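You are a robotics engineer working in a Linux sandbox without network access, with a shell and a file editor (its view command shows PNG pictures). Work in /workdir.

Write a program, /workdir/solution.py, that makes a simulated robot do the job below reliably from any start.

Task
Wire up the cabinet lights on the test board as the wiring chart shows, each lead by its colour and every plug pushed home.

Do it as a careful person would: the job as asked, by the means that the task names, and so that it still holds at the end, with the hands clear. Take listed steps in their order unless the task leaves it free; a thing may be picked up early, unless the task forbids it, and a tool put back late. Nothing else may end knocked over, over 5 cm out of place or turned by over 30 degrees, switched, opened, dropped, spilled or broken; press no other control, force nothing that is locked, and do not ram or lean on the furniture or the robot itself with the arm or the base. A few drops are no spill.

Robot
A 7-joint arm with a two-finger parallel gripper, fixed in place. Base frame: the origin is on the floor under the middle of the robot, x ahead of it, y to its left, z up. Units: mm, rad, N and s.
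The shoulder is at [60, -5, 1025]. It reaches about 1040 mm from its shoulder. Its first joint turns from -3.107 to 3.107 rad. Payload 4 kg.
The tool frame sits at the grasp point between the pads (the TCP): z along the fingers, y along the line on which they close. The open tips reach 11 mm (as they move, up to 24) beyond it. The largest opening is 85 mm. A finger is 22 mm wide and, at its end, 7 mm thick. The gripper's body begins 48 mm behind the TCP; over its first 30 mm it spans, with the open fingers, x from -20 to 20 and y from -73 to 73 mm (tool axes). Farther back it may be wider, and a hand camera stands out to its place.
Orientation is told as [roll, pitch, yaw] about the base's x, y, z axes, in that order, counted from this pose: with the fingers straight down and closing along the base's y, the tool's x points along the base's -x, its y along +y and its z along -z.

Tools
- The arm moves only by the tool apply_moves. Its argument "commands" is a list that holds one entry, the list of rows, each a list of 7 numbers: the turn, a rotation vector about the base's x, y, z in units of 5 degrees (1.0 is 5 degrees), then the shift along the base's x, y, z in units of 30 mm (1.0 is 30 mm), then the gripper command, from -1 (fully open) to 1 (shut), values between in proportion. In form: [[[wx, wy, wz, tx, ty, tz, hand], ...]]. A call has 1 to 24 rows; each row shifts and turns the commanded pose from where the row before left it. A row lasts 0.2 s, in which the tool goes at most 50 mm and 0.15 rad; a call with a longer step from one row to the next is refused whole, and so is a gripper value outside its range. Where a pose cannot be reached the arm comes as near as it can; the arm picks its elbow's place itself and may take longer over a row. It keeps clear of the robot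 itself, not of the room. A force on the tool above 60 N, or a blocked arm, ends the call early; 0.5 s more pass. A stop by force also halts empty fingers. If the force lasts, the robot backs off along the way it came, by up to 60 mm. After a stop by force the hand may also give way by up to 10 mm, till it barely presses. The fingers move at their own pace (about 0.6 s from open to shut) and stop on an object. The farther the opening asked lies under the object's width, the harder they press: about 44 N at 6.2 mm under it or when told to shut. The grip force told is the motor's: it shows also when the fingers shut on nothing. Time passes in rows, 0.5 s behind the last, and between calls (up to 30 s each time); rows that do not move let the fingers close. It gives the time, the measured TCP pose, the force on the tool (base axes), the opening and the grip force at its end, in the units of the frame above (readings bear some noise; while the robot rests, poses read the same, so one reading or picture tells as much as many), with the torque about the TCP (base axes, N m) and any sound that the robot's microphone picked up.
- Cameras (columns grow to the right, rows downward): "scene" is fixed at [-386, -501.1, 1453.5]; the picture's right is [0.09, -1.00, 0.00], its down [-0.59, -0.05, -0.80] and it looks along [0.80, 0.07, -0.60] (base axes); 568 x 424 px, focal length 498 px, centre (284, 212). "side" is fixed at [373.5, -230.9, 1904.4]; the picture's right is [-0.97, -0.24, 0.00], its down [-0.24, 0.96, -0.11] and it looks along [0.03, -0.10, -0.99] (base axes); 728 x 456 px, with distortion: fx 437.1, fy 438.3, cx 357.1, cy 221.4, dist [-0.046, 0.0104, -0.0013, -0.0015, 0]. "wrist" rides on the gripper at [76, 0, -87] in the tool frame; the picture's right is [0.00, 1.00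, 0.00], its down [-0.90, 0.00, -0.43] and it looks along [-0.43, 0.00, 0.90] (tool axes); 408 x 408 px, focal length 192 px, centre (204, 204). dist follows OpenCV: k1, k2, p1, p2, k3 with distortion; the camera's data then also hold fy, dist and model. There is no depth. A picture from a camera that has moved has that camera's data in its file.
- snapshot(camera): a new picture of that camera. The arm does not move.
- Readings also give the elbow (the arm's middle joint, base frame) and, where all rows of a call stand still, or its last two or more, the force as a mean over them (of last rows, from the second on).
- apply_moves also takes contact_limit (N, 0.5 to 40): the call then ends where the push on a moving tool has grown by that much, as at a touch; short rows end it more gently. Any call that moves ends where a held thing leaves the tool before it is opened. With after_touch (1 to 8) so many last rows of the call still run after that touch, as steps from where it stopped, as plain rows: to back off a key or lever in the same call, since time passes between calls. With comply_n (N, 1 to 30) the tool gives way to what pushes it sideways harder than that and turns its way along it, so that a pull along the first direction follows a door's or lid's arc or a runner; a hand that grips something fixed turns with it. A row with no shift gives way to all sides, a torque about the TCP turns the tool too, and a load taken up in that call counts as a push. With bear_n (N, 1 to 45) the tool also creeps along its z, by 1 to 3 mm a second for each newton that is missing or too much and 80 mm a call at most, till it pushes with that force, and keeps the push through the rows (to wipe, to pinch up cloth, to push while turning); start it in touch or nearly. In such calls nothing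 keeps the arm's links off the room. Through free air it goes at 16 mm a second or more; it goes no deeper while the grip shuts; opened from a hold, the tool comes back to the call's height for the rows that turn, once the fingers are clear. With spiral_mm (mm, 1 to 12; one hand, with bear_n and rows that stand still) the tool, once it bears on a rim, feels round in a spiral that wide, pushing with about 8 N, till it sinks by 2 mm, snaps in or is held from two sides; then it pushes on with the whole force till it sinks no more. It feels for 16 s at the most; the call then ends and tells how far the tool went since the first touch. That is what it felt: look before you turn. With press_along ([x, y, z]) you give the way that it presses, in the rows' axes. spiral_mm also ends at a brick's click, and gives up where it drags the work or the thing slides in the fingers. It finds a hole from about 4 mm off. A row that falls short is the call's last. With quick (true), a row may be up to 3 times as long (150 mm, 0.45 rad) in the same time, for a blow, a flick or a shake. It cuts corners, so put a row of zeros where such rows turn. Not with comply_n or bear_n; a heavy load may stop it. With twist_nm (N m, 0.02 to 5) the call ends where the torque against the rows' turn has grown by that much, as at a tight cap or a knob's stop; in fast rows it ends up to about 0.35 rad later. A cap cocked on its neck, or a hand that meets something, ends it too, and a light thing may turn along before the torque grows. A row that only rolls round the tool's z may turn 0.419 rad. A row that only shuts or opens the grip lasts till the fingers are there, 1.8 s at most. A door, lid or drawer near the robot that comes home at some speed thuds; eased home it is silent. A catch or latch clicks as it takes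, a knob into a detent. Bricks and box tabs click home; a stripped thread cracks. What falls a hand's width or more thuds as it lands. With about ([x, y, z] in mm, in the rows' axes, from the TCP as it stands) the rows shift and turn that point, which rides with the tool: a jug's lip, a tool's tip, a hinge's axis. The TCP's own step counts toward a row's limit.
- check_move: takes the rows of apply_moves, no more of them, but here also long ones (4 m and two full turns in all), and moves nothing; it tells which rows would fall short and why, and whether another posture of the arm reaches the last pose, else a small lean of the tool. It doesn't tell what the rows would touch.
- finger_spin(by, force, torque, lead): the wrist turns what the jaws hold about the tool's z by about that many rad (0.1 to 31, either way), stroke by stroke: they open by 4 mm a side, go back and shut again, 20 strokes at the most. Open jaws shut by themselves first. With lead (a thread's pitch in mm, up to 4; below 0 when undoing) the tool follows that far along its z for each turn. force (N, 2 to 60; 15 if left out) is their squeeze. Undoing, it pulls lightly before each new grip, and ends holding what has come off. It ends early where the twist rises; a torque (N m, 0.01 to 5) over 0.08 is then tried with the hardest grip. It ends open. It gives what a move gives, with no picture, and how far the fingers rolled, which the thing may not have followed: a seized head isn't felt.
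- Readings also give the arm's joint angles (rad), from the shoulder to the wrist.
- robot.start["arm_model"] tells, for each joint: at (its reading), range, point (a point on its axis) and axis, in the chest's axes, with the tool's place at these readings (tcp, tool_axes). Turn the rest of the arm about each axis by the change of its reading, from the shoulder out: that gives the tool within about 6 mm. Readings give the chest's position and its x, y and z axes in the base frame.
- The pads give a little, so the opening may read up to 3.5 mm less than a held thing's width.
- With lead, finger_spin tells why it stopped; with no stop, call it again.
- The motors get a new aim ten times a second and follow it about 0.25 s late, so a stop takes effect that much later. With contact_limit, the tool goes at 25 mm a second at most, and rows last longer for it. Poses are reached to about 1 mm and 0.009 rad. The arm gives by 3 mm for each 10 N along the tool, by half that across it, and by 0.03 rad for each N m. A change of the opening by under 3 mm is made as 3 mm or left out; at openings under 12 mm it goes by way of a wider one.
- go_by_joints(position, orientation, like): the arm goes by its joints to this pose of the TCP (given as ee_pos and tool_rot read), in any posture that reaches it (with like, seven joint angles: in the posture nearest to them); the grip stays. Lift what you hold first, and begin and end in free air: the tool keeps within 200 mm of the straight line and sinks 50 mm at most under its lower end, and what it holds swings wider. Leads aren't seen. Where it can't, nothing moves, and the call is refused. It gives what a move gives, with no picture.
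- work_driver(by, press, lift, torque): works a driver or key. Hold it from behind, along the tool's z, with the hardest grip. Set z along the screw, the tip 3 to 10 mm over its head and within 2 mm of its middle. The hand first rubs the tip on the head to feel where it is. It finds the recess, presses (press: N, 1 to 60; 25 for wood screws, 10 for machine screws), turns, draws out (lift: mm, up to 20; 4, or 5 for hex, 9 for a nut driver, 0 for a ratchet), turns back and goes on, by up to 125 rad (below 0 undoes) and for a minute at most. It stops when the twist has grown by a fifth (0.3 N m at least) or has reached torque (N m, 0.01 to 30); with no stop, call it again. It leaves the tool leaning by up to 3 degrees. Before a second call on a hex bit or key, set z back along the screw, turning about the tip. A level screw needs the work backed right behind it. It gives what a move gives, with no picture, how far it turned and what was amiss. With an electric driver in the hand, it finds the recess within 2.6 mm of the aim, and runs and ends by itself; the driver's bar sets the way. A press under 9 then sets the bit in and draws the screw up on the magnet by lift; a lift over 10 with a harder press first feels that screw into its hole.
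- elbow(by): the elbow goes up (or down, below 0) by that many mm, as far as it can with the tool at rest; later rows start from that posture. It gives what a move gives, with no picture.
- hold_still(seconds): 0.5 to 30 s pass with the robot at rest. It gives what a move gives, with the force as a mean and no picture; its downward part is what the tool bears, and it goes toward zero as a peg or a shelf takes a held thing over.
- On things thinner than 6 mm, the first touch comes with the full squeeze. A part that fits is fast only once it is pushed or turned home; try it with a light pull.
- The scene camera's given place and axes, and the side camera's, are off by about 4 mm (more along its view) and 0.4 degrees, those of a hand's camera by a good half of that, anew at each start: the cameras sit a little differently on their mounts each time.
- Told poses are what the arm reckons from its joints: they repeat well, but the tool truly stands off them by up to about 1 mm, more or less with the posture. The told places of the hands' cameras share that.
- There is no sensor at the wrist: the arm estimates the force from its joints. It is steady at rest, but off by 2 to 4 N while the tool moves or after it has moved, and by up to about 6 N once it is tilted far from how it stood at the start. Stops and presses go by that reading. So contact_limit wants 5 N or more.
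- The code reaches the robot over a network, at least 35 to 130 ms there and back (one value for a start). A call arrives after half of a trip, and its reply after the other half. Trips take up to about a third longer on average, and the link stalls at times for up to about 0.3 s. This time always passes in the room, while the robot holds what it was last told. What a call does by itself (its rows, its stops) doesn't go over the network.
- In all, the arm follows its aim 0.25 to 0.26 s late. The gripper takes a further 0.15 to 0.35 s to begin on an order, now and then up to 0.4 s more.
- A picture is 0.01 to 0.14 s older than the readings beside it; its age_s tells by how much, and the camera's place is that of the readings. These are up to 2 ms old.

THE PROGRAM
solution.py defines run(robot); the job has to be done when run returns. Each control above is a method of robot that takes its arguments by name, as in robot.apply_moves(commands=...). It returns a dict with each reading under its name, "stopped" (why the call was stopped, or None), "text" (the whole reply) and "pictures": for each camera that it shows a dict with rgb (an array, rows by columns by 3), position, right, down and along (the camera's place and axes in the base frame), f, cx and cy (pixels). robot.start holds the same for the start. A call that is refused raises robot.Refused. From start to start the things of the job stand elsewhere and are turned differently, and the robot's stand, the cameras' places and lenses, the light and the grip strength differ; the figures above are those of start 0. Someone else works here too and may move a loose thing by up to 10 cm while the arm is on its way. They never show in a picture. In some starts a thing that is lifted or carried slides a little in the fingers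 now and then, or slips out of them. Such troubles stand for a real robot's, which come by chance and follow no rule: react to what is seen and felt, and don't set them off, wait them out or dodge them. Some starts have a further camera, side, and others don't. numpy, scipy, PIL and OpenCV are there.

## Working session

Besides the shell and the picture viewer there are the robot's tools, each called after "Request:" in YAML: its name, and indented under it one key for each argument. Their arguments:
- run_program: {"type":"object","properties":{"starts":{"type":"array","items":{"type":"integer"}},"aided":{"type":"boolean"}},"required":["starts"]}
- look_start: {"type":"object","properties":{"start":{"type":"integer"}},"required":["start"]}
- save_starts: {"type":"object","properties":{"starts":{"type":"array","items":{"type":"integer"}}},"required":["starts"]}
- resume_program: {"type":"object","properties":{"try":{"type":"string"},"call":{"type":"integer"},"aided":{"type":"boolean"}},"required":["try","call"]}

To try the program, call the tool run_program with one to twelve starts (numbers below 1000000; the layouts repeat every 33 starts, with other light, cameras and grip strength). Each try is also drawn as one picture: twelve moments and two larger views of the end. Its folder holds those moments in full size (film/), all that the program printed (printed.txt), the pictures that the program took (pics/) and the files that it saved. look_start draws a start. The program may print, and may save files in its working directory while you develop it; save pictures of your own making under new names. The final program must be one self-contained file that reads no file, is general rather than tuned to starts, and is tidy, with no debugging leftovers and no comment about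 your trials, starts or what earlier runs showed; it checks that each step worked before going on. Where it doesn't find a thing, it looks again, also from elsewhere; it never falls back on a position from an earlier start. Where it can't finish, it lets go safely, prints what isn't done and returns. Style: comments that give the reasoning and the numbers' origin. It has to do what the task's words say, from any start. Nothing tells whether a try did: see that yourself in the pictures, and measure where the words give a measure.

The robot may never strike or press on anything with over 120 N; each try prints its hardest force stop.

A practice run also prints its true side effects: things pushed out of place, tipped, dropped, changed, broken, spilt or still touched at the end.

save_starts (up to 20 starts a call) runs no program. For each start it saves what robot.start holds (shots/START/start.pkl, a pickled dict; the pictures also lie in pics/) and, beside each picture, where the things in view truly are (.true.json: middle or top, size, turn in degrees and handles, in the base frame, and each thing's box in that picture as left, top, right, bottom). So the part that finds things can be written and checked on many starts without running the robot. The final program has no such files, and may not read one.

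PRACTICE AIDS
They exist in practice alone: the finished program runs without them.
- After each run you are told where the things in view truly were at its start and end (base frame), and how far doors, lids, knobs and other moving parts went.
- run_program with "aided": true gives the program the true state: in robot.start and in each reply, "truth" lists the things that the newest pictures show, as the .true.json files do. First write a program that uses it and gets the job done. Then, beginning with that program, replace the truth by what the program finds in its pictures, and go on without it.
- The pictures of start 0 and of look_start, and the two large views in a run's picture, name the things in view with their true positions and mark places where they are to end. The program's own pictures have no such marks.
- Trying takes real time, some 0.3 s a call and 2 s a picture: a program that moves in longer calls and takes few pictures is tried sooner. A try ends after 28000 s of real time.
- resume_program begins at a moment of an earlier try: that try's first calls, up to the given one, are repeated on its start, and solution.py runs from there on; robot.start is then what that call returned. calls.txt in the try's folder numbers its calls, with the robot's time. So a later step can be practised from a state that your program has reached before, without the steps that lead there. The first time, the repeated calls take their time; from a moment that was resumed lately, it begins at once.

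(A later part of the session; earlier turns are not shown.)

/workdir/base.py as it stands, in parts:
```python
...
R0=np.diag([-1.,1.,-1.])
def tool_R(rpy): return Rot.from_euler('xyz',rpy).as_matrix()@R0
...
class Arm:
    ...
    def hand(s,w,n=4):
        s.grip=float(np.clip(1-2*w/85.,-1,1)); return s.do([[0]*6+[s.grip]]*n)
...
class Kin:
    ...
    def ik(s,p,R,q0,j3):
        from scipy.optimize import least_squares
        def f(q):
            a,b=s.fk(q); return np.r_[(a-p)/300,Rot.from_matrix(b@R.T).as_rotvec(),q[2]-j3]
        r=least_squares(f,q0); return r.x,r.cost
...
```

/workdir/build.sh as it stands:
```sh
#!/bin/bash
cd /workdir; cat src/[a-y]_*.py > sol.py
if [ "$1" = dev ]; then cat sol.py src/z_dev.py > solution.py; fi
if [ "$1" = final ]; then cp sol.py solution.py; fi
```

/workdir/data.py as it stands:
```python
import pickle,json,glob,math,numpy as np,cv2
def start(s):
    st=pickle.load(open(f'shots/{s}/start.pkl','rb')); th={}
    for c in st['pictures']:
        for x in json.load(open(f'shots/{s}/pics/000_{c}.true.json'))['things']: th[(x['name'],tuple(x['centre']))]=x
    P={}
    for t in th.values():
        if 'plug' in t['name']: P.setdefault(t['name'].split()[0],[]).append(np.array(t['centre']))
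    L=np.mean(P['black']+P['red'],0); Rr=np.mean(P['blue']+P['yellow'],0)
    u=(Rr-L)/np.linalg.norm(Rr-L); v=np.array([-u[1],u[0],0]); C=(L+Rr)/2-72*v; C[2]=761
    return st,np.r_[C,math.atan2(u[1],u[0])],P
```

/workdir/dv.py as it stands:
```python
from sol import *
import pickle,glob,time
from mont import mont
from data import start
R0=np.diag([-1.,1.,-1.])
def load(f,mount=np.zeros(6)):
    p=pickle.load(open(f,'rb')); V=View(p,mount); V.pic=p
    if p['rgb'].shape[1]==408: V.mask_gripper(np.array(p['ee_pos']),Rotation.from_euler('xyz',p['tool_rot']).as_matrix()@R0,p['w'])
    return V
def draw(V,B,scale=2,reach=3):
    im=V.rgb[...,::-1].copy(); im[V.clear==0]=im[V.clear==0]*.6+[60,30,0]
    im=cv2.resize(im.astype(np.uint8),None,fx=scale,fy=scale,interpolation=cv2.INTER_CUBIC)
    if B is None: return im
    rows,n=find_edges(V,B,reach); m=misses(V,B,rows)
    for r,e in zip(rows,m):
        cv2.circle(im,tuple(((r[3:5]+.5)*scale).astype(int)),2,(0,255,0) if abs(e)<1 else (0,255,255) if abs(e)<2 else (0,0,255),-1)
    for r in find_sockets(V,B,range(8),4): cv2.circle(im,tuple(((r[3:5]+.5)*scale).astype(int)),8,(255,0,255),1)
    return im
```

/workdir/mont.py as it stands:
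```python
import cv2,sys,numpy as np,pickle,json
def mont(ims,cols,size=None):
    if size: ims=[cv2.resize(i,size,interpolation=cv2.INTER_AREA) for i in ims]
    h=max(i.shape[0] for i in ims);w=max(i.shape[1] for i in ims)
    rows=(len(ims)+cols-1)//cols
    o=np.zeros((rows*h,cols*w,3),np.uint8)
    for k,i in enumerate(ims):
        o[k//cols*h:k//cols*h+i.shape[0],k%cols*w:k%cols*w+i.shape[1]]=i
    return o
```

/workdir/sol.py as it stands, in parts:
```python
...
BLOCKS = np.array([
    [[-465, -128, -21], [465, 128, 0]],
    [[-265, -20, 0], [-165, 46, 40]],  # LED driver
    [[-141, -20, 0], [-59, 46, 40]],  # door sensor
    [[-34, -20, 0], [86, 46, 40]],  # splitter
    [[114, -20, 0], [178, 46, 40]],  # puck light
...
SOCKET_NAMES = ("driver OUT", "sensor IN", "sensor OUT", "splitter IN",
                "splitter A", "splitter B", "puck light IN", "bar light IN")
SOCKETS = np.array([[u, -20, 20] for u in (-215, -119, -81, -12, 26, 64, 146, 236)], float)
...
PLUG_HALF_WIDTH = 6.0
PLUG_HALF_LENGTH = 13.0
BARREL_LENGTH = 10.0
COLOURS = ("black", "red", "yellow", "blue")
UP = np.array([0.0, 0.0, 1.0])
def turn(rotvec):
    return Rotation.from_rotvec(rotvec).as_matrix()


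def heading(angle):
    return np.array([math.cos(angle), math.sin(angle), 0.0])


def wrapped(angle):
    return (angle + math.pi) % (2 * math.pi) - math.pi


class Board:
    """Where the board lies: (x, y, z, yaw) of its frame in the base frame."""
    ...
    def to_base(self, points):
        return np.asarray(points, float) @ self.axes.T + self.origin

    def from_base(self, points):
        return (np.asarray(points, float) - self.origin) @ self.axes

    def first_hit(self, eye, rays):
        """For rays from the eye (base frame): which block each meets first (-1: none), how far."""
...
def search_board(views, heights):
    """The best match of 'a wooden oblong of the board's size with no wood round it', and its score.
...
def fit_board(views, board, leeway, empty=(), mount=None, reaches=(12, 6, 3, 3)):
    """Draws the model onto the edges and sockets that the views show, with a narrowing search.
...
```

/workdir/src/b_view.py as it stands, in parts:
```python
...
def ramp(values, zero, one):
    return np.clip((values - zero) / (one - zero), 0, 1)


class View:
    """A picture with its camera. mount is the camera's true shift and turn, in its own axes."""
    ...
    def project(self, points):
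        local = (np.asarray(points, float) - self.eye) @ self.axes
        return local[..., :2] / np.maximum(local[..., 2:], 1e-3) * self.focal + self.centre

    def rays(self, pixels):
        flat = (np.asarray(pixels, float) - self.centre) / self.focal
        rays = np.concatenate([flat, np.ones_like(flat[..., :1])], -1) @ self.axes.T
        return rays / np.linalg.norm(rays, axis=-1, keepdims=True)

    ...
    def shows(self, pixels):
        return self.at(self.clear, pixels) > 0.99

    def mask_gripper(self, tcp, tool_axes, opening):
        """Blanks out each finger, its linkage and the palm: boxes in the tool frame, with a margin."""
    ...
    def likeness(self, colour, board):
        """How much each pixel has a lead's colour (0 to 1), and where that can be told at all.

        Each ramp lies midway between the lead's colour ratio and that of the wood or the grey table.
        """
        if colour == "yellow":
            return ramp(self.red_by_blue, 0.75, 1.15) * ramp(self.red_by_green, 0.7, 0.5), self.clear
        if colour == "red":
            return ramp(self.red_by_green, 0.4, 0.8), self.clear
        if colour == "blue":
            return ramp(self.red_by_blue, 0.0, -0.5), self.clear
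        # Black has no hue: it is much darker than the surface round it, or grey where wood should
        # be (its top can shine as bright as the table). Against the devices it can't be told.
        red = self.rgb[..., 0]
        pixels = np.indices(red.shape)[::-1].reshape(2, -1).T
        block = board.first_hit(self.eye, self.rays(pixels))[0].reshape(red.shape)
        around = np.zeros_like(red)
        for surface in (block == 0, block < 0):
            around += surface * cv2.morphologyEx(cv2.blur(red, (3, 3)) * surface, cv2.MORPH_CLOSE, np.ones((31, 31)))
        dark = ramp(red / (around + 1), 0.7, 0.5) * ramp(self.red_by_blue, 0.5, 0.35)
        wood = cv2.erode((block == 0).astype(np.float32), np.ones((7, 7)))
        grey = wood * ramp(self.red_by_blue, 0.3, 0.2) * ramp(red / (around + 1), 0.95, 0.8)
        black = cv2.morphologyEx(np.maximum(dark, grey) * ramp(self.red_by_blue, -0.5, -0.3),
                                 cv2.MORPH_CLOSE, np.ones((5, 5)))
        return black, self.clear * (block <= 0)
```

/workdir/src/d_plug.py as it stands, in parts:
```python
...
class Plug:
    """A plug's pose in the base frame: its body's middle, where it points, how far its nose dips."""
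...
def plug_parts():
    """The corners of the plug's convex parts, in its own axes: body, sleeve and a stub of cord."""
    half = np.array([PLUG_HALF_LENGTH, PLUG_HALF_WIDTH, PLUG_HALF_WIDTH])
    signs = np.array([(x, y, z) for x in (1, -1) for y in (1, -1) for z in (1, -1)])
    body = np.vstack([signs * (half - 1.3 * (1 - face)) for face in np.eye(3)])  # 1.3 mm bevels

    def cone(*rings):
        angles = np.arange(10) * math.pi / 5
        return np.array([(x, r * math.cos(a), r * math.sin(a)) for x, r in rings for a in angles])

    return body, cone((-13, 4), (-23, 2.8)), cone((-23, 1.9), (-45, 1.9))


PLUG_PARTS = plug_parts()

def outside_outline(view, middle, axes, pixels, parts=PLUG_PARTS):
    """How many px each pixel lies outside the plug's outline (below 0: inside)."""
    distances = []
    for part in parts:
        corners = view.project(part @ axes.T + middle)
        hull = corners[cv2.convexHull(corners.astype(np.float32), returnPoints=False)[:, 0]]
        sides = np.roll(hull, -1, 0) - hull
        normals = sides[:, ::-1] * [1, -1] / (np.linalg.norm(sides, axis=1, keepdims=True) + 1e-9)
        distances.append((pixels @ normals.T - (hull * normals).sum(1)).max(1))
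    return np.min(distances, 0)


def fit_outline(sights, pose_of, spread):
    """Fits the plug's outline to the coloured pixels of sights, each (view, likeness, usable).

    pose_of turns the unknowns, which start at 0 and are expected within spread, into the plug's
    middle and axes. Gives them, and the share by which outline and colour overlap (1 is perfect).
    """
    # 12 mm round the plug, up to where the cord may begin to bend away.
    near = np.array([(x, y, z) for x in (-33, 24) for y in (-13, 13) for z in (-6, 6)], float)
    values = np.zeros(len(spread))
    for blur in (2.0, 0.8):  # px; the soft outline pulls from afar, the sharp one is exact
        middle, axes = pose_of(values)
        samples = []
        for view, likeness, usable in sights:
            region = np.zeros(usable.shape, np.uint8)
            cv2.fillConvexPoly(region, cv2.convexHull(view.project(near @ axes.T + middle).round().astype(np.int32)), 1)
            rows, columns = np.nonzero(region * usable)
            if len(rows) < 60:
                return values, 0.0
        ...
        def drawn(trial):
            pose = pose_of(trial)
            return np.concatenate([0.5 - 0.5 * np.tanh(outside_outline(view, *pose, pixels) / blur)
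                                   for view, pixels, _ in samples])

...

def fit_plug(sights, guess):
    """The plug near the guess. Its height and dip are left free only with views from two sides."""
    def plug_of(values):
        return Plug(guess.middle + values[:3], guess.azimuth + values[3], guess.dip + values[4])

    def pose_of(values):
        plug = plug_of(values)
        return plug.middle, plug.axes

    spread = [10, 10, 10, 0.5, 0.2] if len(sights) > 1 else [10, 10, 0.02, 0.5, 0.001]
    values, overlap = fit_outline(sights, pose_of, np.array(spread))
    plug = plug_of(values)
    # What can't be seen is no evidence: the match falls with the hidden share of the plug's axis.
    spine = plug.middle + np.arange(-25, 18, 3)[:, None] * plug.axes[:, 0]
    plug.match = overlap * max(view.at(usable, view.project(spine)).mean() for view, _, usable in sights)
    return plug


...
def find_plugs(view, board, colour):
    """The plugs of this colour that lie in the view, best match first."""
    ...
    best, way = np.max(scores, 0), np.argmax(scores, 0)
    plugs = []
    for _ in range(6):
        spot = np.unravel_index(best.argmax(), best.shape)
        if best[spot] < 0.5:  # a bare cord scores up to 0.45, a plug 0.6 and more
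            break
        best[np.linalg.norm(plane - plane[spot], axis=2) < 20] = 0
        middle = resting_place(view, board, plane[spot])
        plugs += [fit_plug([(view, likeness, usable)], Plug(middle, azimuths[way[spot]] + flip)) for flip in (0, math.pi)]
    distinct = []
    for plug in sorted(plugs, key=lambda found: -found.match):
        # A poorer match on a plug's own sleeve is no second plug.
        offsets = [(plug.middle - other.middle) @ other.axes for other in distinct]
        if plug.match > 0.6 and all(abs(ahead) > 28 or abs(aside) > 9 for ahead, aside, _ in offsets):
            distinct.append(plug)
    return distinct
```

```bash
cd /workdir; python - <<'EOF'
p='src/b_view.py'; s=open(p).read()
a=s.index("        # Black has no hue")
s=s[:a]+'''        # Black has no hue. On the wood it shows as a lack of warmth (its top can shine as bright as
        # the table), on the table as much darker than that. Against the devices it can't be told.
        red = self.rgb[..., 0]
        pixels = np.indices(red.shape)[::-1].reshape(2, -1).T
        block = board.first_hit(self.eye, self.rays(pixels))[0].reshape(red.shape)

        def against(image, surface):
            level = cv2.morphologyEx(cv2.blur(image, (5, 5)) * surface, cv2.MORPH_CLOSE, np.ones((35, 35)))
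            return image / np.maximum(level, 1e-3)

        wood = cv2.erode((block == 0).astype(np.float32), np.ones((5, 5)))
        on_wood = wood * ramp(against(np.minimum(self.red_by_blue, 0.6), wood), 0.8, 0.5)
        on_table = ramp(against(red, block < 0), 0.75, 0.55) * (block < 0) * (self.red_by_blue < 0.35)
        on_table = cv2.morphologyEx(on_table, cv2.MORPH_CLOSE, np.ones((7, 7)))
        return np.maximum(on_wood, on_table) * ramp(self.red_by_blue, -0.5, -0.3), self.clear * (wood + (block < 0))

'''
open(p,'w').write(s)
p='src/d_plug.py'; s=open(p).read()
s=s.replace('''convex parts, in its own axes: body, sleeve and a stub of cord."""''','''convex parts, in its own axes: body, sleeve, a stub of cord, barrel."""''')
s=s.replace("cone((-23, 1.9), (-45, 1.9))\n","cone((-23, 1.9), (-45, 1.9)), cone((13, 2.7), (22, 2.7))\n")
s=s.replace("def outside_outline(view, middle, axes, pixels, parts=PLUG_PARTS):","def outside_outline(view, parts, middle, axes, pixels):")
s=s.replace("def fit_outline(sights, pose_of, spread):","def fit_outline(sights, colour, pose_of, spread):")
s=s.replace("    values = np.zeros(len(spread))\n","    parts = PLUG_PARTS if colour == \"black\" else PLUG_PARTS[:3]  # the steel barrel lacks hue, as black does\n    values = np.zeros(len(spread))\n")
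s=s.replace("outside_outline(view, *pose, pixels)","outside_outline(view, parts, *pose, pixels)")
s=s.replace("def fit_plug(sights, guess):","def fit_plug(sights, colour, guess):").replace("fit_outline(sights, pose_of, np.array","fit_outline(sights, colour, pose_of, np.array")
s=s.replace("fit_plug([(view, likeness, usable)], Plug(","fit_plug([(view, likeness, usable)], colour, Plug(")
s=s.replace("for x in (-33, 24)","for x in (-33, 28)")
open(p,'w').write(s)
EOF
./build.sh; cat >> dv.py <<'EOF'
def drawplug(im,V,p,scale,col=(0,255,0)):
    for part in PLUG_PARTS:
        c=(V.project(part@p.axes.T+p.middle)+.5)*scale
        cv2.polylines(im,[cv2.convexHull(c.astype(np.int32))],True,col,1)
    cv2.putText(im,'%.2f'%p.match,tuple(((V.project(p.middle)+[10,0])*scale).astype(int)),0,.6,col,2)
EOF
python - <<'EOF'
from dv import *
ims=[];im2=[]
m13=np.array([0,-.5,-.8,.003,-.001,.001])
for f in ['009_start18/43_black_over','009_start18/44_black_over','009_start18/50_black_over','009_start13/44_black_over','009_start13/51_black_over','005_start13/v26']:
    s=int(f[9:11]); st,b,P=start(s); B=Board(b)
    V=load('runs/%s.pkl'%f,m13*(s==13)); B=fit_board([V],B,[5,5,.1,.01],reaches=(6,3))[0]; im=draw(V,None,3)
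    T=[x for x in (V.pic.get('truth') or []) if x['name']=='black plug'] or [dict(centre=p,yaw=math.degrees(b[3])) for p in P['black']]
    for p in find_plugs(V,B,'black'):
        drawplug(im,V,p,3);x=min(T,key=lambda x:np.linalg.norm(x['centre']-p.middle)); print(f,round(p.match,2),((p.middle-x['centre'])@p.axes).round(1),round(math.degrees(wrapped(p.azimuth-math.radians(x['yaw']+90)))))
    L,U=V.likeness('black',B)
    x0=540 if 'v26' not in f else 400
    ims.append(im[380:800,x0:x0+310]); im2.append(cv2.cvtColor(cv2.resize((L*U*255).astype(np.uint8),None,fx=3,fy=3),cv2.COLOR_GRAY2BGR)[380:800,x0:x0+310])
cv2.imwrite('v/a.png',mont(ims+im2,6))
EOF
```

```text
009_start18/43_black_over 0.74 [160.1 169.7 -21. ] 19
009_start18/43_black_over 0.63 [-3.7 -0.6  0. ] -180
009_start18/43_black_over 0.6 [3.6 3.  0. ] 2
009_start18/44_black_over 0.72 [244.3 106.1 -21. ] 28
009_start18/44_black_over 0.68 [4.5 0.6 0. ] 1
009_start18/44_black_over 0.64 [4.1 3.6 0. ] 3
009_start18/50_black_over 0.72 [165.4 108.2 -21. ] 70
009_start18/50_black_over 0.65 [3.9 1.9 0. ] -1
009_start18/50_black_over 0.64 [103.2 -63.  -21. ] -115
009_start13/44_black_over 0.67 [ 0.8 -0.3 -0. ] 1
009_start13/44_black_over 0.63 [ 0.5  0.5 -0. ] 3
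009_start13/51_black_over 0.67 [-0.6  0.3 -0. ] 0
005_start13/v26 0.76 [ 47.7 265.  -21. ] 104
005_start13/v26 0.61 [ 0.5  0.6 -0. ] 0
```

View /workdir/v/a.png

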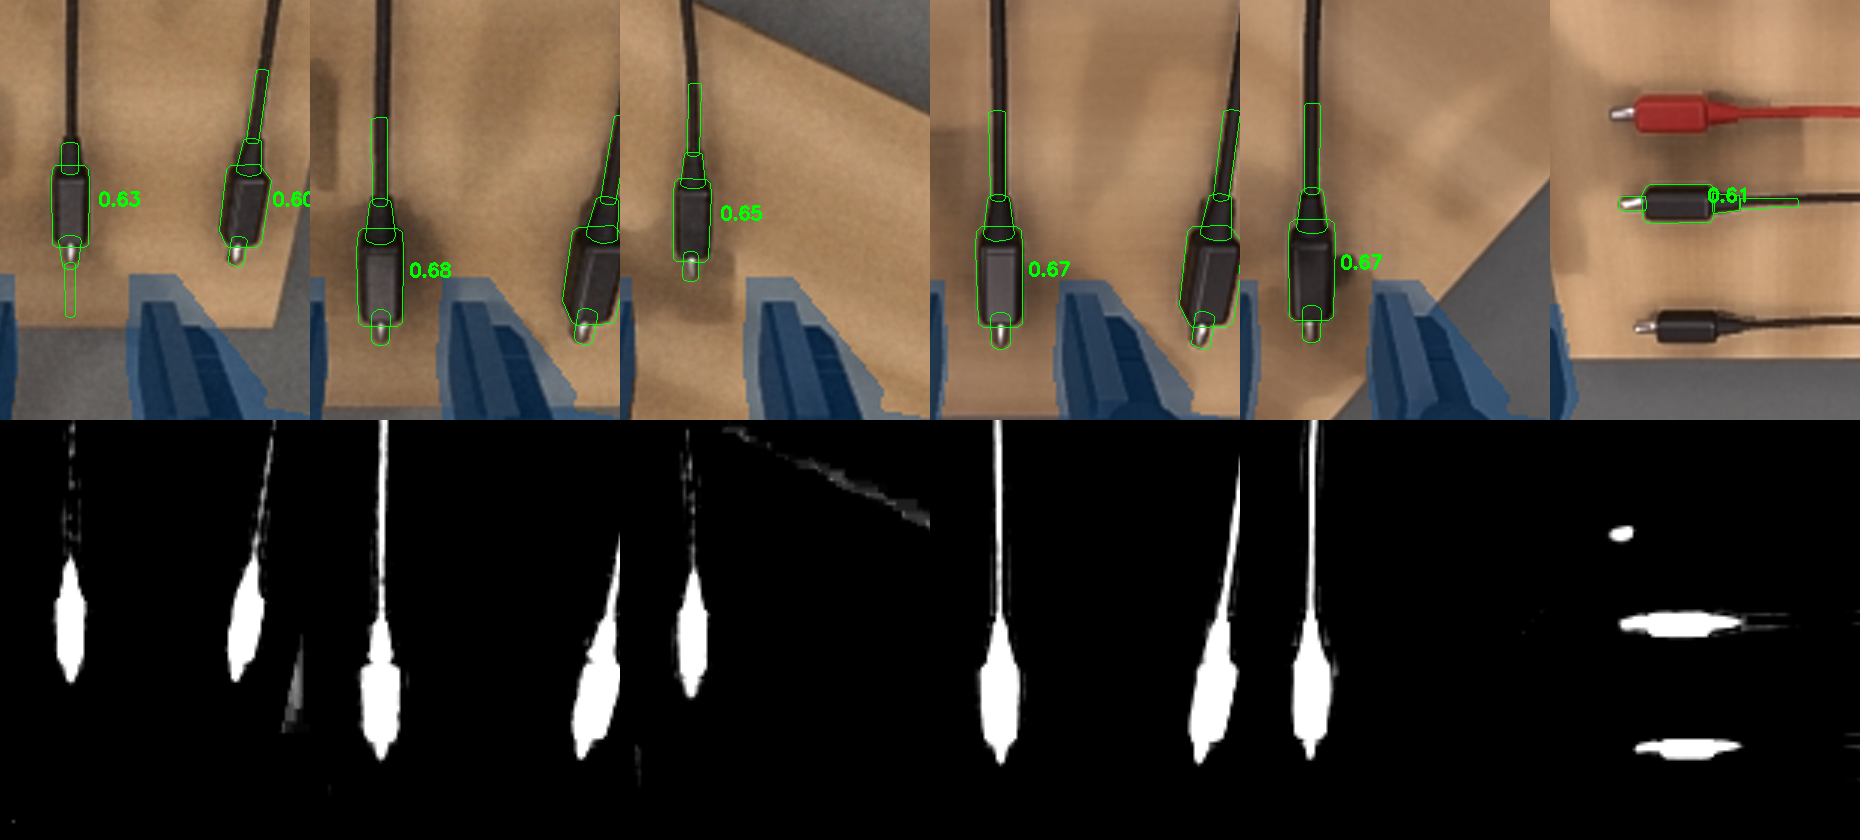

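```bash
cd /workdir; python - <<'EOF'
p='src/b_view.py'; s=open(p).read()
s=s.replace("""        on_wood = wood * ramp(against(np.minimum(self.red_by_blue, 0.6), wood), 0.8, 0.5)
""","""        warmth = against(np.minimum(self.red_by_blue, 0.6), wood)  # shaded wood keeps its warmth
        on_wood = wood * np.maximum(ramp(warmth, 0.7, 0.45), ramp(against(red, wood), 0.7, 0.45) * ramp(warmth, 1.0, 0.85))
""")
open(p,'w').write(s)
EOF
./build.sh; time python t3.py | grep -v "_yellow\|_blue\|_red" | sed 's/\(yel\|red\|blu\) [^|]*|\?//g'
```

```text
v00    
v01 far0.62 |   
v02   
v03 far0.64 |    
v04 far0.73 |  
v09 
v11 
v12 far0.74 | 
v13 bla 0.68 (-0.9 0.6 -0.0) 3 | bla 0.63 (-551.9 -58.8 -21.0) 96 |  
v14 far0.65 |   
v20 far0.75 | bla 0.73 (-1.0 1.7 -0.0) 8
v22 far0.62 | 
v25 far0.71 |  
v26 bla 0.76 (-0.4 0.3 -0.0) 1 | far0.76 | bla 0.65 (-1.4 0.6 -0.0) 3 |  
v27 bla 0.81 (-0.6 0.4 -0.0) 3 | bla 0.62 (-4.1 4.1 -0.0) 10 |  
43_black_over bla 0.83 (-0.1 0.1 -0.0) -0 | bla 0.77 (-1.1 0.4 -0.0) 1 | far0.62
44_black_over bla 0.83 (0.2 -0.1 -0.0) 0 | bla 0.78 (-1.2 0.1 -0.0) 1
50_black_over bla 0.83 (0.2 0.3 -0.0) -0 | far0.62
51_black_over bla 0.83 (0.1 0.3 -0.0) 0
43_black_over bla 0.84 (2.6 0.7 -0.0) -0 | bla 0.80 (1.8 3.0 -0.0) 2 | far0.74
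44_black_over bla 0.79 (2.7 0.9 -0.0) 1 | bla 0.78 (1.6 3.2 -0.0) 2 | far0.72
48_black_up bla 0.82 (3.3 2.6 -0.0) 2 | bla 0.63 (-247.9 -222.3 -35.0) 86
50_black_over bla 0.87 (2.5 2.3 -0.0) -0 | bla 0.72 (165.4 108.2 -21.0) 70 | bla 0.63 (-46.4 199.2 -35.0) -107
51_black_over bla 0.84 (2.3 0.6 -0.0) 0
55_black_up far0.81 | bla 0.65 (-156.9 -258.4 -35.0) -168 | bla 0.61 (-181.3 105.6 -35.0) -155
real	1m36.733s
user	1m38.684s
sys	0m1.511s
```

```bash
cd /workdir; python - <<'EOF'
from base import *
from data import start
st,b,P=start(0); K=Kin(st)
for sg in (1,-1):
    q,c=K.ik(np.array([460,0,1080.]),R0,[sg*.5,.5,sg*.9,1.6,sg*2.6,-1.3,0],sg*.9); print(q.round(2),c)
import glob
for s in (13,18):
  st,b,P=start(s)
  u=np.array([math.cos(b[3]),math.sin(b[3]),0]); v=np.array([-u[1],u[0],0]); M=np.array([u,v,[0,0,1]])
  for f in sorted(glob.glob('runs/009_start%d/*.pkl'%s)):
    if f.split('_')[-1][:-4] in('shut','pre','in'):
        p=pickle.load(open(f,'rb')); R=tool_R(p['tool_rot'])
        t=min([t for t in p['truth'] if 'plug' in t['name']],key=lambda t:np.linalg.norm(np.array(t['centre'])-p['ee_pos']))
        print(f.split('/')[-1][:-4].split('_')[-1],((np.array(t['centre'])-p['ee_pos'])@R).round(1),t['tilt'],end='\n' if f.endswith('in.pkl') else ' | ')
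EOF
grep -B2 "_in$" runs/009_start18/printed.txt | grep "^t" | sed 's/ q \[[^]]*\]//' | awk 'NR%2==0' | cut -c1-150
```

```text
[ 0.68  0.27  0.9   1.53  2.93 -1.45  0.23] 1.1220218846005442e-24
[-0.65  0.33 -0.9   1.48 -2.89 -1.45 -0.26] 3.547667862188824e-26
shut [-2.1  0.  19.2] 90 | pre [-2.2  0.  19. ] 90 | in [-2.3 -0.4 18.5] 90
shut [-0.8  0.1 19.9] 90 | pre [-0.8 -0.  20. ] 90 | in [-1.5 -0.4 19.8] 90
shut [-1.3  0.1 19.9] 90 | pre [-1.3 -0.3 19.4] 90 | in [-1.2  0.3 20.2] 89
shut [11. -5. 30.] 90 | pre [ -8.6 -49.8  29.9] 90 | in [  2.3 -49.9  29.5] 90
shut [-1.6  0.4 18.5] 90 | pre [-1.1 -0.1 18.1] 90 | in [-1.5 -0.1 18.6] 90
shut [-1.1 -0.4 19.2] 90 | pre [-1.5  0.  19.8] 92 | in [-1.3 -0.2 19.8] 92
shut [-0.4 -0.3 18.7] 90 | pre [-0.5 -0.1 18.9] 93 | in [-0.4 -0.3 19.3] 93
shut [-0.5  0.3 18.8] 90 | pre [-0.4  0.1 18.3] 90 | in [-0.4 -0.5 18.9] 89
shut [-2.8  0.4 23.7] 90 | pre [-2.6  0.2 23.5] 90 | in [-2.4  0.5 23.8] 90
shut [-1.7 -0.2 19.4] 90 | pre [-0.9  0.1 19.2] 90 | in [-0.7  0.2 19.1] 90
shut [ 2.2  0.  23.7] 90 | pre [ 1.7 -0.4 23.9] 90 | in [ 1.3 -0.1 24.1] 91
shut [-3.5 -0.3 18.9] 90 | pre [-3.7 -0.2 19.2] 90 | in [-3.8  0.  19.2] 90
shut [-1.1  0.1 18.7] 90 | pre [-0.5 -0.  18.8] 90 | in [-0.9  0.3 18.1] 91
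shut [-2.   0.1 19. ] 90 | pre [-1.1 -0.3 19. ] 91 | in [-1.9  0.  18.4] 91
shut [-1.5  0.7 19.7] 90 | pre [-1.4  0.5 19.1] 90 | in [-1.  -0.3 19.6] 90
shut [-0.4  0.3 18.3] 90 | pre [-0.7  0.1 17.7] 90 | in [-1.1 -0.1 17.6] 91
t 33.1 p [365.3, -504.9, 802.8] [0.0, -0.323, -0.716] F [-2.9, 2.8, -1.6] w 12.0 32.8 stop 
t 54.7 p [318.2, -572.5, 800.1] [-0.005, -0.012, -0.716] F [-3.3, 0.1, -1.0] w 12.0 32.5 stop 
t 77.2 p [389.3, -475.0, 802.0] [-0.01, -0.565, -0.712] F [-5.0, -0.8, 2.3] w 12.0 32.4 stop 
t 99.5 p [258.2, -639.7, 800.2] [0.005, 0.01, -0.716] F [-2.6, 3.0, 0.4] w 12.0 32.7 stop 
t 124.8 p [422.2, -453.6, 799.1] [-0.002, 0.0, -0.714] F [-4.1, 2.3, 1.2] w 12.0 33.1 stop 
t 146.1 p [466.6, -400.6, 799.4] [-0.009, -0.005, -0.708] F [-3.3, 3.5, 0.7] w 12.0 32.4 stop 
t 168.4 p [490.3, -371.2, 800.5] [0.003, -0.077, -0.707] F [-4.9, 1.6, 1.6] w 12.0 33.1 stop 
t 188.3 p [555.1, -300.2, 798.6] [0.002, -0.007, -0.71] F [-2.3, -1.2, 0.2] w 12.0 32.0 stop 
```

```bash
cd /workdir; cat > src/f_arm.py <<'EOF'

# ---------------------------------------------------------------------------------------------
# The arm
# ---------------------------------------------------------------------------------------------

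FINGERS_DOWN = np.diag([-1.0, 1.0, -1.0])  # the tool's axes at roll = pitch = yaw = 0
CAMERA_IN_TOOL = np.array([76.0, 0.0, -87.0])
WIDE_OPEN = 85.0


class Setback(Exception):
    """A step didn't work out."""


def tool_axes(azimuth, lean):
    """Fingers closing level and across the azimuth, leaning forward, the camera behind them."""
    return turn(azimuth * UP) @ turn([0, -lean, 0]) @ FINGERS_DOWN


class Arm:
    def __init__(self, robot):
        self.robot, self.reading = robot, robot.start
        self.opening = min(robot.start["gripper_width"], WIDE_OPEN)  # as asked, not as measured
        self.mount = np.zeros(6)
        model = robot.start["arm_model"]
        joints = np.array(model["point"], float)
        self.shoulder = np.array([*joints[0, :2], joints[1, 2]]) + robot.start["chest position"]
        self.hand_length = np.linalg.norm(model["tcp"] - joints[5])
        # 97 % of the full stretch keeps the elbow bent by about 0.5 rad, away from the singularity.
        self.stretch = 0.97 * (np.linalg.norm(joints[3] - joints[1]) + np.linalg.norm(joints[5] - joints[3]))

    @property
    def tcp(self):
        return np.array(self.reading["ee_pos"], float)

    @property
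    def axes(self):
        return Rotation.from_euler("xyz", self.reading["tool_rot"]).as_matrix() @ FINGERS_DOWN

    @property
    def attitude(self):
        """The (azimuth, lean) that tool_axes would need to give the present axes."""
        side, fingers = self.axes[:, 1], self.axes[:, 2]
        azimuth = math.atan2(-side[0], side[1])
        return azimuth, math.atan2(fingers @ heading(azimuth), -fingers[2])

    def bearing(self, point):
        return math.atan2(point[1] - self.shoulder[1], point[0] - self.shoulder[0])

    def reaches(self, tcp, azimuth, lean):
        wrist = tcp - self.hand_length * tool_axes(azimuth, lean)[:, 2]
        return np.linalg.norm(wrist - self.shoulder) < self.stretch

    def run_rows(self, steps, **options):
        """Runs (turn, shift) steps with the present grip; tells whether they ran without a stop."""
        grip = 1 - 2 * self.opening / WIDE_OPEN
        rows = [[*map(float, np.degrees(rotation) / 5), *map(float, shift / 30), grip] for rotation, shift in steps]
        for first in range(0, len(rows), 24):
            self.reading = self.robot.apply_moves(commands=[rows[first:first + 24]], **options)
            if self.reading["stopped"]:
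                return False
        return True

    def steps_to(self, tcp, azimuth, lean, stride):
        from_azimuth, from_lean = self.attitude
        # The wrist's roll ends half a turn from pointing outward, so it never turns through that.
        from_bearing, to_bearing = self.bearing(self.tcp), self.bearing(tcp)
        swing = (wrapped(azimuth - to_bearing) + wrapped(to_bearing - from_bearing)
                 - wrapped(from_azimuth - from_bearing))
        shift = tcp - self.tcp
        count = math.ceil(max(np.linalg.norm(shift) / stride, math.hypot(swing, lean - from_lean) / 0.11, 1))
        poses = [self.axes] + [tool_axes(from_azimuth + swing * t, from_lean + (lean - from_lean) * t)
                               for t in np.arange(1, count + 1) / count]
        return [(Rotation.from_matrix(b @ a.T).as_rotvec(), shift / count) for a, b in zip(poses, poses[1:])]

    def move(self, tcp, azimuth=None, lean=None, stride=36, within=3.0, **options):
        """Goes straight to a pose and trims it to within so many mm; tells whether it got there."""
        if azimuth is None:
            azimuth, lean = self.attitude
        for _ in range(4):
            if not self.run_rows(self.steps_to(tcp, azimuth, lean, stride), **options):
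                return False
            miss = np.linalg.norm(tcp - self.tcp)
            if miss < within:
                break
        return miss < within + 2

    def travel(self, tcp, azimuth=None, lean=None, **options):
        """A move that has to get there."""
        if not self.move(tcp, azimuth, lean, **options):
            raise Setback("the hand didn't get where it should: " + (self.reading["stopped"] or "out of reach"))

    def set_opening(self, opening):
        self.opening = opening
        self.run_rows([(np.zeros(3), np.zeros(3))] * 4)  # up to 0.75 s till the fingers start, 0.6 s to go

    def holds_plug(self):
        """The pads may read up to 3.5 mm under the body's 12; a sleeve or cord reads 8 or less."""
        return self.opening == 0 and 9 < self.reading["gripper_width"] < 14.5

    def turn_wrist_over(self, bearing, height):
        """Takes the posture in which the wrist's roll is mid-range with the camera behind the fingers."""
        self.move(np.array([*self.tcp[:2], height]))
        place = np.array([*(self.shoulder + 400 * heading(bearing))[:2], height])
        first = 1 if self.reading["joint angles"][2] > 0 else -1
        for side in (first, -first):
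            # That posture for this place, from the arm's model, with the elbow out to either side.
            posture = [bearing + 0.67 * side, 0.3, 0.9 * side, 1.5, 2.9 * side, -1.45, 0.25 * side]
            try:
                self.reading = self.robot.go_by_joints(position=place.tolist(), orientation=[0.0, 0.0, bearing],
                                                       like=posture)
                return
            except self.robot.Refused:
                continue
        raise Setback("the wrist can't be turned over")

    def look(self):
        """A picture from the hand. It's up to 0.14 s older than its pose, so the arm has to be at rest."""
        for _ in range(4):
            before = self.tcp
            self.reading = self.robot.snapshot(camera="wrist")
            if np.linalg.norm(self.tcp - before) < 0.7:
                break
        view = View(self.reading["pictures"]["wrist"], self.mount)
        view.mask_gripper(self.tcp, self.axes, self.reading["gripper_width"])
        return view

EOF
cat > src/g_job.py <<'EOF'

# ---------------------------------------------------------------------------------------------
# The job
# ---------------------------------------------------------------------------------------------

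WIRING = ("black", "black", "red", "red", "blue", "yellow", "yellow", "blue")

GRIP_OPENING = 28.0  # 8 mm to spare each side of a plug, yet it fits between plugs 38 mm apart
TRAVEL_Z = 95.0  # TCP over the board: the tips pass 30 mm over the devices
CARRY_Z = 52.0  # a carried plug's middle: the tips pass just over the devices, the cord stays slack
LANE_V = -65.0  # plugs are carried along here, 22 mm of air between barrel and devices
MOST_LEAN = math.radians(36)  # beyond it the camera comes down on the board
HOME = np.array([0.0, -PLUG_HALF_LENGTH, 0.0])  # a seated plug's middle, from its socket's mouth


def grip_offset(azimuth, lean):
    """From a lying plug's middle to the TCP that grips it.

    The shut tips reach 23.5 mm beyond the TCP and are 22 mm wide. Their lowest corner stays 1.5 mm
    over the board and their foremost 4 mm behind the body's front, clear of the socket's face.
    """
    sin, cos = math.sin(lean), math.cos(lean)
    return (heading(azimuth) * (PLUG_HALF_LENGTH - 4 - 23.5 * sin - 11 * cos)
            + UP * (1.5 - PLUG_HALF_WIDTH + 23.5 * cos + 11 * abs(sin)))


class Job:
    def __init__(self, robot):
        self.robot, self.arm = robot, Arm(robot)
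        self.board = None
        self.wiring = WIRING
        self.seated = set()
        self.loose = {colour: [] for colour in COLOURS}  # where the loose plugs were last seen

    @property
    def forward(self):
        return self.board.yaw + math.pi / 2

    @property
    def empty(self):
        return [k for k in range(len(SOCKETS)) if k not in self.seated]

    # ----- Getting about and looking -----

    def fly(self, tcp, azimuth, lean, **options):
        """Takes the empty hand to a pose by way of the travel height."""
        level = self.board.origin[2] + TRAVEL_Z
        if self.arm.tcp[2] < level - 10:
            self.arm.travel(np.array([*self.arm.tcp[:2], level]))
        if tcp[2] < level - 10:
            self.arm.travel(np.array([*tcp[:2], level]), azimuth, lean)
        self.arm.travel(tcp, azimuth, lean, **options)

    def view_of(self, point, distance, azimuth, least_lean=0.0):
        """A picture with the point just above the fingertips, leaning as far as the reach needs."""
        sight = CAMERA_IN_TOOL + distance * np.array([-math.sin(0.3), 0, math.cos(0.3)])
        for lean in np.arange(least_lean, math.radians(60), 0.02):
            tcp = point - tool_axes(azimuth, lean) @ sight
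            if self.arm.reaches(tcp, azimuth, lean):
                self.fly(tcp, azimuth, lean)
                return self.arm.look()
        raise Setback("a place to look at is out of reach")

    def overview(self, u, v=20.0):
        """From 270 mm a picture takes in the board's width and 280 mm to either side."""
        return self.view_of(self.board.to_base([u, v, 0]), 270, self.forward)

    def find_board(self):
        """Finds the board roughly, with the fixed camera; failing that the hand looks round too."""
        heights = np.arange(560.0, 1001.0, 20)  # from a low table to a high bench
        safe_height = self.arm.shoulder[2] + 55  # the tips pass over a chart standing on the table
        self.board, score = search_board([View(self.robot.start["pictures"]["scene"])], heights)
        views = []
        for bearing in (0.0, -0.8, 0.8, -1.5, 1.5):
            if score > 0.7:  # the board scores 0.8 and more, other woodwork under 0.6
                break
            self.arm.turn_wrist_over(bearing, safe_height)
            views.append(self.arm.look())
            scene = View(self.robot.snapshot(camera="scene")["pictures"]["scene"])
            self.board, score = search_board(views + [scene], heights)
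        if score <= 0.7:
            raise Setback("the test board isn't to be seen")
        self.arm.turn_wrist_over(self.arm.bearing(self.board.origin), safe_height)

    def survey(self):
        """Measures the board and the camera's mounting together, and notes where the plugs lie."""
        self.arm.set_opening(WIDE_OPEN)
        for _ in range(3):
            wide = [self.overview(u) for u in (-330, 330)]
            self.board, _ = search_board(wide, self.board.origin[2] + np.arange(-40, 41, 10))
            self.board = fit_board(wide, self.board, [15, 15, 15, 0.03])[0]
            # The mounting's error tells from the board's only when the hand is turned and leant.
            close = [self.view_of(self.board.to_base([u, -20, 20]), 170, self.forward + swing, lean)
                     for u, swing, lean in ((170, 0.0, 0.5), (70, 0.7, 0.2), (0, -0.7, 0.2), (-130, 0.0, 0.2))]
            self.board, mount, fitting, mouths = fit_board(wide + close, self.board, [15, 15, 15, 0.03],
                                                           self.empty, self.arm.mount)
            if fitting > 0.6 and mouths >= len(self.empty):
                self.arm.mount = mount
                for colour in COLOURS:
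                    self.loose[colour] = [plug for view in wide for plug in self.loose_plugs(view, colour)]
                return
        raise Setback("the board doesn't show clearly enough to be measured")

    def follow_board(self, view):
        """The board is loose and may have slid: draws it onto the view. Gives the sockets seen."""
        board, _, fitting, mouths = fit_board([view], self.board, [2, 2, 0.05, 0.004], self.empty, reaches=(6, 4, 3))
        if fitting < 0.4:
            raise BoardMoved("the board isn't where it was")
        self.board = board

    def loose_plugs(self, view, colour):
        """The plugs of a colour that the view shows, but for those in sockets."""
        plugs = []
        for plug in find_plugs(view, self.board, colour):
            ray = view.rays(view.project(plug.middle))
            homes = self.board.to_base(SOCKETS[sorted(self.seated)] + HOME) - view.eye
            beyond = np.abs(self.board.from_base(plug.middle)[:2]) - BLOCKS[0, 1, :2]
            if (np.linalg.norm(np.cross(homes, ray), axis=1) > 14).all() and beyond.max() < 130:
                plugs.append(plug)
        return plugs

    # ----- Finding and taking a plug -----

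    def awkwardness(self, plug):
        """Ranks plugs: on the board before off it, clear before doubtful, near the sockets first."""
        u, _, z = self.board.from_base(plug.middle)
        return abs(u) + 500 * (z < 0) + 1000 * max(0.75 - plug.match, 0)

    def search_plug(self, colour, near_u):
        """Looks over the board, from near_u outward, till a loose plug of this colour shows."""
        places = [(u, v) for v in (0, -110) for u in sorted((-420, -210, 0, 210, 420), key=lambda u: abs(u - near_u))]
        doubtful = []
        for u, v in [(near_u, -20)] + places:
            doubtful += self.loose_plugs(self.overview(u, v), colour)
            sure = [plug for plug in doubtful if plug.match > 0.7 and self.board.from_base(plug.middle)[2] > 0]
            if sure:
                return sure
        return doubtful

    def grip_lean(self, plug, azimuth):
        """The least lean with which the arm reaches the plug and can lift it."""
        for lean in np.arange(0, MOST_LEAN, 0.01):
            if self.arm.reaches(plug.middle + grip_offset(azimuth, lean) + 60 * UP, azimuth, lean):
                return lean
        raise Setback("the plug is out of reach")

    def measure_plug(self, colour, plug):
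        """Looks at the plug from one side and then from just above its grip; ends there."""
        self.arm.opening = GRIP_OPENING
        sights = []
        for aside, above in ((45, 72), (0, 42)):
            lean = self.grip_lean(plug, plug.azimuth)
            side = heading(plug.azimuth + math.pi / 2)
            side *= np.sign(side @ (self.arm.shoulder - plug.middle))
            place = plug.middle + grip_offset(plug.azimuth, lean) + aside * side + above * UP
            (self.arm.travel if sights else self.fly)(place, plug.azimuth, lean)
            view = self.arm.look()
            if not sights:
                self.follow_board(view)
            nearby = [seen for seen in self.loose_plugs(view, colour)
                      if np.linalg.norm(seen.middle - plug.middle) < (20 if sights else 45)]
            if not nearby:
                raise Setback("the plug isn't where it was")
            plug = min(nearby, key=lambda seen: np.linalg.norm(seen.middle - plug.middle))
            sights.append((view, *view.likeness(colour, self.board)))
        both = fit_plug(sights, colour, plug)
        if both.match < 0.6:
            raise Setback("the two views of the plug don't agree")
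        # Lying flat fixes height and dip better than the views do, unless they clearly say otherwise.
        return both if both.middle[2] - plug.middle[2] > 2.5 or abs(both.dip) > 0.12 else plug

    def grip(self, plug):
        """Grips the plug from above; gives its middle and axes in the tool frame."""
        lean = self.grip_lean(plug, plug.azimuth)
        place = plug.middle + grip_offset(plug.azimuth, lean)
        self.arm.travel(place + 18 * UP, plug.azimuth, lean, within=0.8)
        self.arm.move(place, plug.azimuth, lean, stride=5, within=1.5, contact_limit=7)
        if np.linalg.norm(self.arm.tcp - place) > 3.5:
            raise Setback("the fingers met something beside the plug")
        self.arm.set_opening(0)
        if not self.arm.holds_plug():
            raise Setback("the fingers missed the plug")
        middle = (plug.middle - self.arm.tcp) @ self.arm.axes
        middle[1] = 0  # the pads centre it and square it up
        return middle, lean - plug.dip

    # ----- Plugging in -----

    def carry(self, held, spot, azimuth=None, **options):
        """Moves the held plug, level, to a spot in the board's frame."""
        middle, lean = held
        azimuth = self.forward if azimuth is None else azimuth
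        arrived = self.arm.move(self.board.to_base(spot) - tool_axes(azimuth, lean) @ middle, azimuth, lean, **options)
        if not self.arm.holds_plug():
            raise Setback("the plug slipped out of the fingers")
        return arrived

    def held_spot(self, held):
        return self.board.from_base(self.arm.tcp + self.arm.axes @ held[0])

    def bring(self, held, k):
        """Lifts the plug and takes it round the front of the devices to socket k."""
        u, v, _ = self.held_spot(held)
        side = 1 if u > SOCKETS[k, 0] else -1
        self.carry(held, [u, v, CARRY_Z], self.arm.attitude[0], stride=20)
        if v > -20:
            self.carry(held, [u, -20, CARRY_Z], stride=30)
            self.carry(held, [u - 30 * side, LANE_V, CARRY_Z], stride=30)
        self.carry(held, [SOCKETS[k, 0] + 55 * side, LANE_V + 8, CARRY_Z], stride=30)
        self.follow_board(self.arm.look())
        self.carry(held, [SOCKETS[k, 0], LANE_V + 8, CARRY_Z - 15], stride=20)

    def push_home(self, held, k, offset=np.zeros(3)):
        """Pushes the plug straight in; gives how far it stopped short of home.

        The catch takes about 12 N and the loose board slides from about 22 N. A stop acts some 3 N
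        late, so the first push ends at 17 N and only a second may go on to the board's limit.
        """
        home = SOCKETS[k] + HOME + offset
        for limit in (17, 23):
            self.carry(held, home + [0, 14, 0], stride=1.5, within=20, contact_limit=limit)
            short = home[1] - self.held_spot(held)[1]
            if not self.arm.reading["stopped"]:  # still pressing: ease off by the arm's give of 0.6 mm a newton
                push = -np.array(self.arm.reading["contact_force"]) @ heading(self.forward)
                self.arm.run_rows([(np.zeros(3), -0.6 * max(push - 2, 0) * heading(self.forward))])
            if not 2 < short < BARREL_LENGTH - 2.5:
                break
        return short

    def insert(self, held, k):
        """The mouth guides a barrel in from 2 mm off; where it butts, aim 2.5 mm to each side in turn."""
        for offset in np.array([(0, 0, 0), (0, 0, 2.5), (0, 0, -2.5), (2.5, 0, 0), (-2.5, 0, 0)]):
            self.carry(held, SOCKETS[k] + HOME + offset - [0, BARREL_LENGTH + 7, 0], stride=10, within=0.5)
            self.arm.look()
            if self.push_home(held, k, offset) < BARREL_LENGTH - 2.5:
                return
        raise Setback("the plug doesn't enter its socket")

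    def let_go(self):
        self.arm.set_opening(GRIP_OPENING)
        self.arm.move(np.array([*self.arm.tcp[:2], max(self.arm.tcp[2], self.board.origin[2] + TRAVEL_Z)]), stride=25)

    def gap_at(self, k):
        """How far the plug in socket k stands out from home, by a picture; None if there is none."""
        home = self.board.to_base(SOCKETS[k] + HOME)
        view = self.view_of(home, 160, self.forward, 0.15)
        self.follow_board(view)
        home, colour = self.board.to_base(SOCKETS[k] + HOME), self.wiring[k]
        plug = fit_plug([(view, *view.likeness(colour, self.board))], colour, Plug(home, self.forward))
        u, v, _ = self.board.from_base(plug.middle) - SOCKETS[k] - HOME
        return -v if plug.match > 0.4 and abs(u) < 3 and abs(v) < BARREL_LENGTH else None

    def connect(self, k):
        """Gets a plug of the right colour home in socket k, going back over what doesn't work."""
        colour = self.wiring[k]
        for _ in range(8):
            try:
                known = self.loose[colour] or self.search_plug(colour, self.last_u[colour])
                self.loose[colour] = []
                if not known:
                    raise Setback("no loose plug is to be seen")
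                plug = self.measure_plug(colour, min(known, key=self.awkwardness))
                held = self.grip(plug)
                self.bring(held, k)
                self.insert(held, k)
                self.let_go()
                self.seated.add(k)
                gap = self.gap_at(k)
                if gap is not None and gap < 2.5:
                    return
                self.seated.discard(k)
                raise Setback("the plug isn't home")
            except Setback as setback:
                print(f"{colour} plug, {SOCKET_NAMES[k]}: {setback}")
                self.let_go()

    def work(self):
        self.find_board()
        self.survey()
        self.last_u = {colour: np.mean([self.board.from_base(plug.middle)[0] for plug in plugs] or [0])
                       for colour, plugs in self.loose.items()}
        # Inner leads first, as they lie in the outer ones' way; each to its farther socket first,
        # which draws its other plug out in front of the devices without crossing the cord.
        for colour in sorted(COLOURS, key=lambda name: (self.last_u[name] < 0, abs(self.last_u[name]))):
            sockets = [k for k in self.empty if self.wiring[k] == colour]
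            for k in sorted(sockets, key=lambda k: -abs(SOCKETS[k, 0] - self.last_u[colour])):
                self.connect(k)
                self.last_u[colour] = (self.last_u[colour] + SOCKETS[k, 0]) / 2


class BoardMoved(Setback):
    """The board is no longer where it was measured."""


def run(robot):
    job = Job(robot)
    try:
        job.work()
    except Setback as setback:
        print("Stopped:", setback)
    for k in job.empty:
        print(f"Not done: the {job.wiring[k]} plug in {SOCKET_NAMES[k]}")
EOF
cat > src/z_dev.py <<'EOF'

# ======== dev wrapper (not in the final file) ========
import pickle, time
_run = run
LOG = open('log.txt', 'w')
def log(*a):
    print(*a, file=LOG); LOG.flush()
class Spy:
    def __init__(s, r): s.r = r; s.start = r.start; s.Refused = r.Refused; s.truth = {}; s.n = 0; s.calls = 0; s.note(r.start); s.last = r.start
    def note(s, rep):
        if rep.get('truth'): s.now = rep['truth']
    def __getattr__(s, name):
        f = getattr(s.r, name)
        def g(**k):
            s.calls += 1
            rep = f(**k); s.note(rep); s.last = rep
            if name == 'snapshot':
                s.n += 1
                pic = dict(rep['pictures'][k['camera']]); pic.update(ee_pos=rep['ee_pos'], tool_rot=rep['tool_rot'], w=rep['gripper_width'], truth=rep.get('truth'), tag=TAG[-1],
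                    board=None if JOB[0].board is None else JOB[0].board.pose, mount=JOB[0].arm.mount, seated=sorted(JOB[0].seated))
                pickle.dump(pic, open('%03d_%s.pkl' % (s.n, TAG[-1]), 'wb'))
                log('  [%d] pic %d %s' % (s.calls, s.n, TAG[-1]))
            else:
                b = JOB[0].board
                log('  [%d] %s t%.1f' % (s.calls, name[:5], rep['clock']), np.round(b.from_base(rep['ee_pos']) if b else rep['ee_pos'], 1), 'F', np.round(np.array(rep['contact_force']) @ (b.axes if b else np.eye(3)), 1), 'w', rep['gripper_width'], 'q', np.round(rep['joint angles'], 1), (rep['stopped'] or '')[:70])
            return rep
        return g
TAG = ['-']; JOB = [None]; SPY = [None]
def truth_of(p):
    T = [t for t in getattr(SPY[0], 'now', []) if 'plug' in t['name']]
    return min(T, key=lambda t: np.linalg.norm(np.array(t['centre']) - p)) if T else None
def fmt(x):
    b = JOB[0].board
    if isinstance(x, Plug):
        s = 'Plug(%s az%.0f dip%.0f m%.2f)' % (b.from_base(x.middle).round(1), math.degrees(wrapped(x.azimuth - JOB[0].forward)), math.degrees(x.dip), x.match)
        t = truth_of(x.middle)
        if t: s += ' err%s %.0f tilt%s' % (((x.middle - t['centre']) @ x.axes).round(1), math.degrees(wrapped(x.azimuth - math.radians(t['yaw'] + 90))), t['tilt'])
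        return s
    if isinstance(x, (list, tuple)): return '(' + ', '.join(map(fmt, x)) + ')'
    if isinstance(x, View): return 'view'
    if isinstance(x, Board): return 'Board%s' % np.r_[x.pose[:3], math.degrees(x.yaw)].round(2)
    if isinstance(x, (float, np.ndarray, np.floating)): return str(np.round(x, 2 if np.abs(x).max(initial=0) > .05 else 4))
    return str(x)
def trace(owner, name, tag=True):
    f = getattr(owner, name) if owner else globals()[name]
    def g(*a, **k):
        if tag: TAG.append(name)
        try:
            r = f(*a, **k); log(name, fmt(a[1:]) if owner else '', '->', fmt(r)); return r
        except Exception as e:
            log(name, fmt(a[1:]) if owner else '', 'RAISED', repr(e)); raise
        finally:
            if tag: TAG.pop()
    if owner: setattr(owner, name, g)
    else: globals()[name] = g
for _n in 'find_board survey read_wiring search_plug measure_plug grip bring insert push_home gap_at connect recover lay_down fetch reseat check_grip relocate'.split():
    if hasattr(Job, _n): trace(Job, _n)
trace(Job, 'loose_plugs', False); trace(None, 'fit_board', False); trace(None, 'search_board', False)
_fp = fit_plug
def fit_plug(sights, *a, **k):
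    r = _fp(sights, *a, **k)
    if len(sights) > 1 or TAG[-1] == 'gap_at': log('fit_plug', fmt(r))
    return r
_init = Job.__init__
def _i(s, r): JOB[0] = s; _init(s, r)
Job.__init__ = _i
_look = Arm.look
def _l(s):
    v = _look(s)
    if s.opening == 0:
        t = truth_of(s.tcp)
        if t: log('   TRUE in hand', ((np.array(t['centre']) - s.tcp) @ s.axes).round(1), 'board', JOB[0].board.from_base(t['centre']).round(1), 'tilt', t['tilt'], 'yaw', round(math.degrees(wrapped(math.radians(t['yaw'] + 90) - s.attitude[0]))))
    return v
Arm.look = _l
def run(robot):
    SPY[0] = Spy(robot); t = time.time()
    _run(SPY[0])
    print('sim', SPY[0].last['clock'], 'calls', SPY[0].calls, 'pics', SPY[0].n, 'real', round(time.time() - t))
EOF
./build.sh dev; python -c "import solution"
```

```text
(no output)
```

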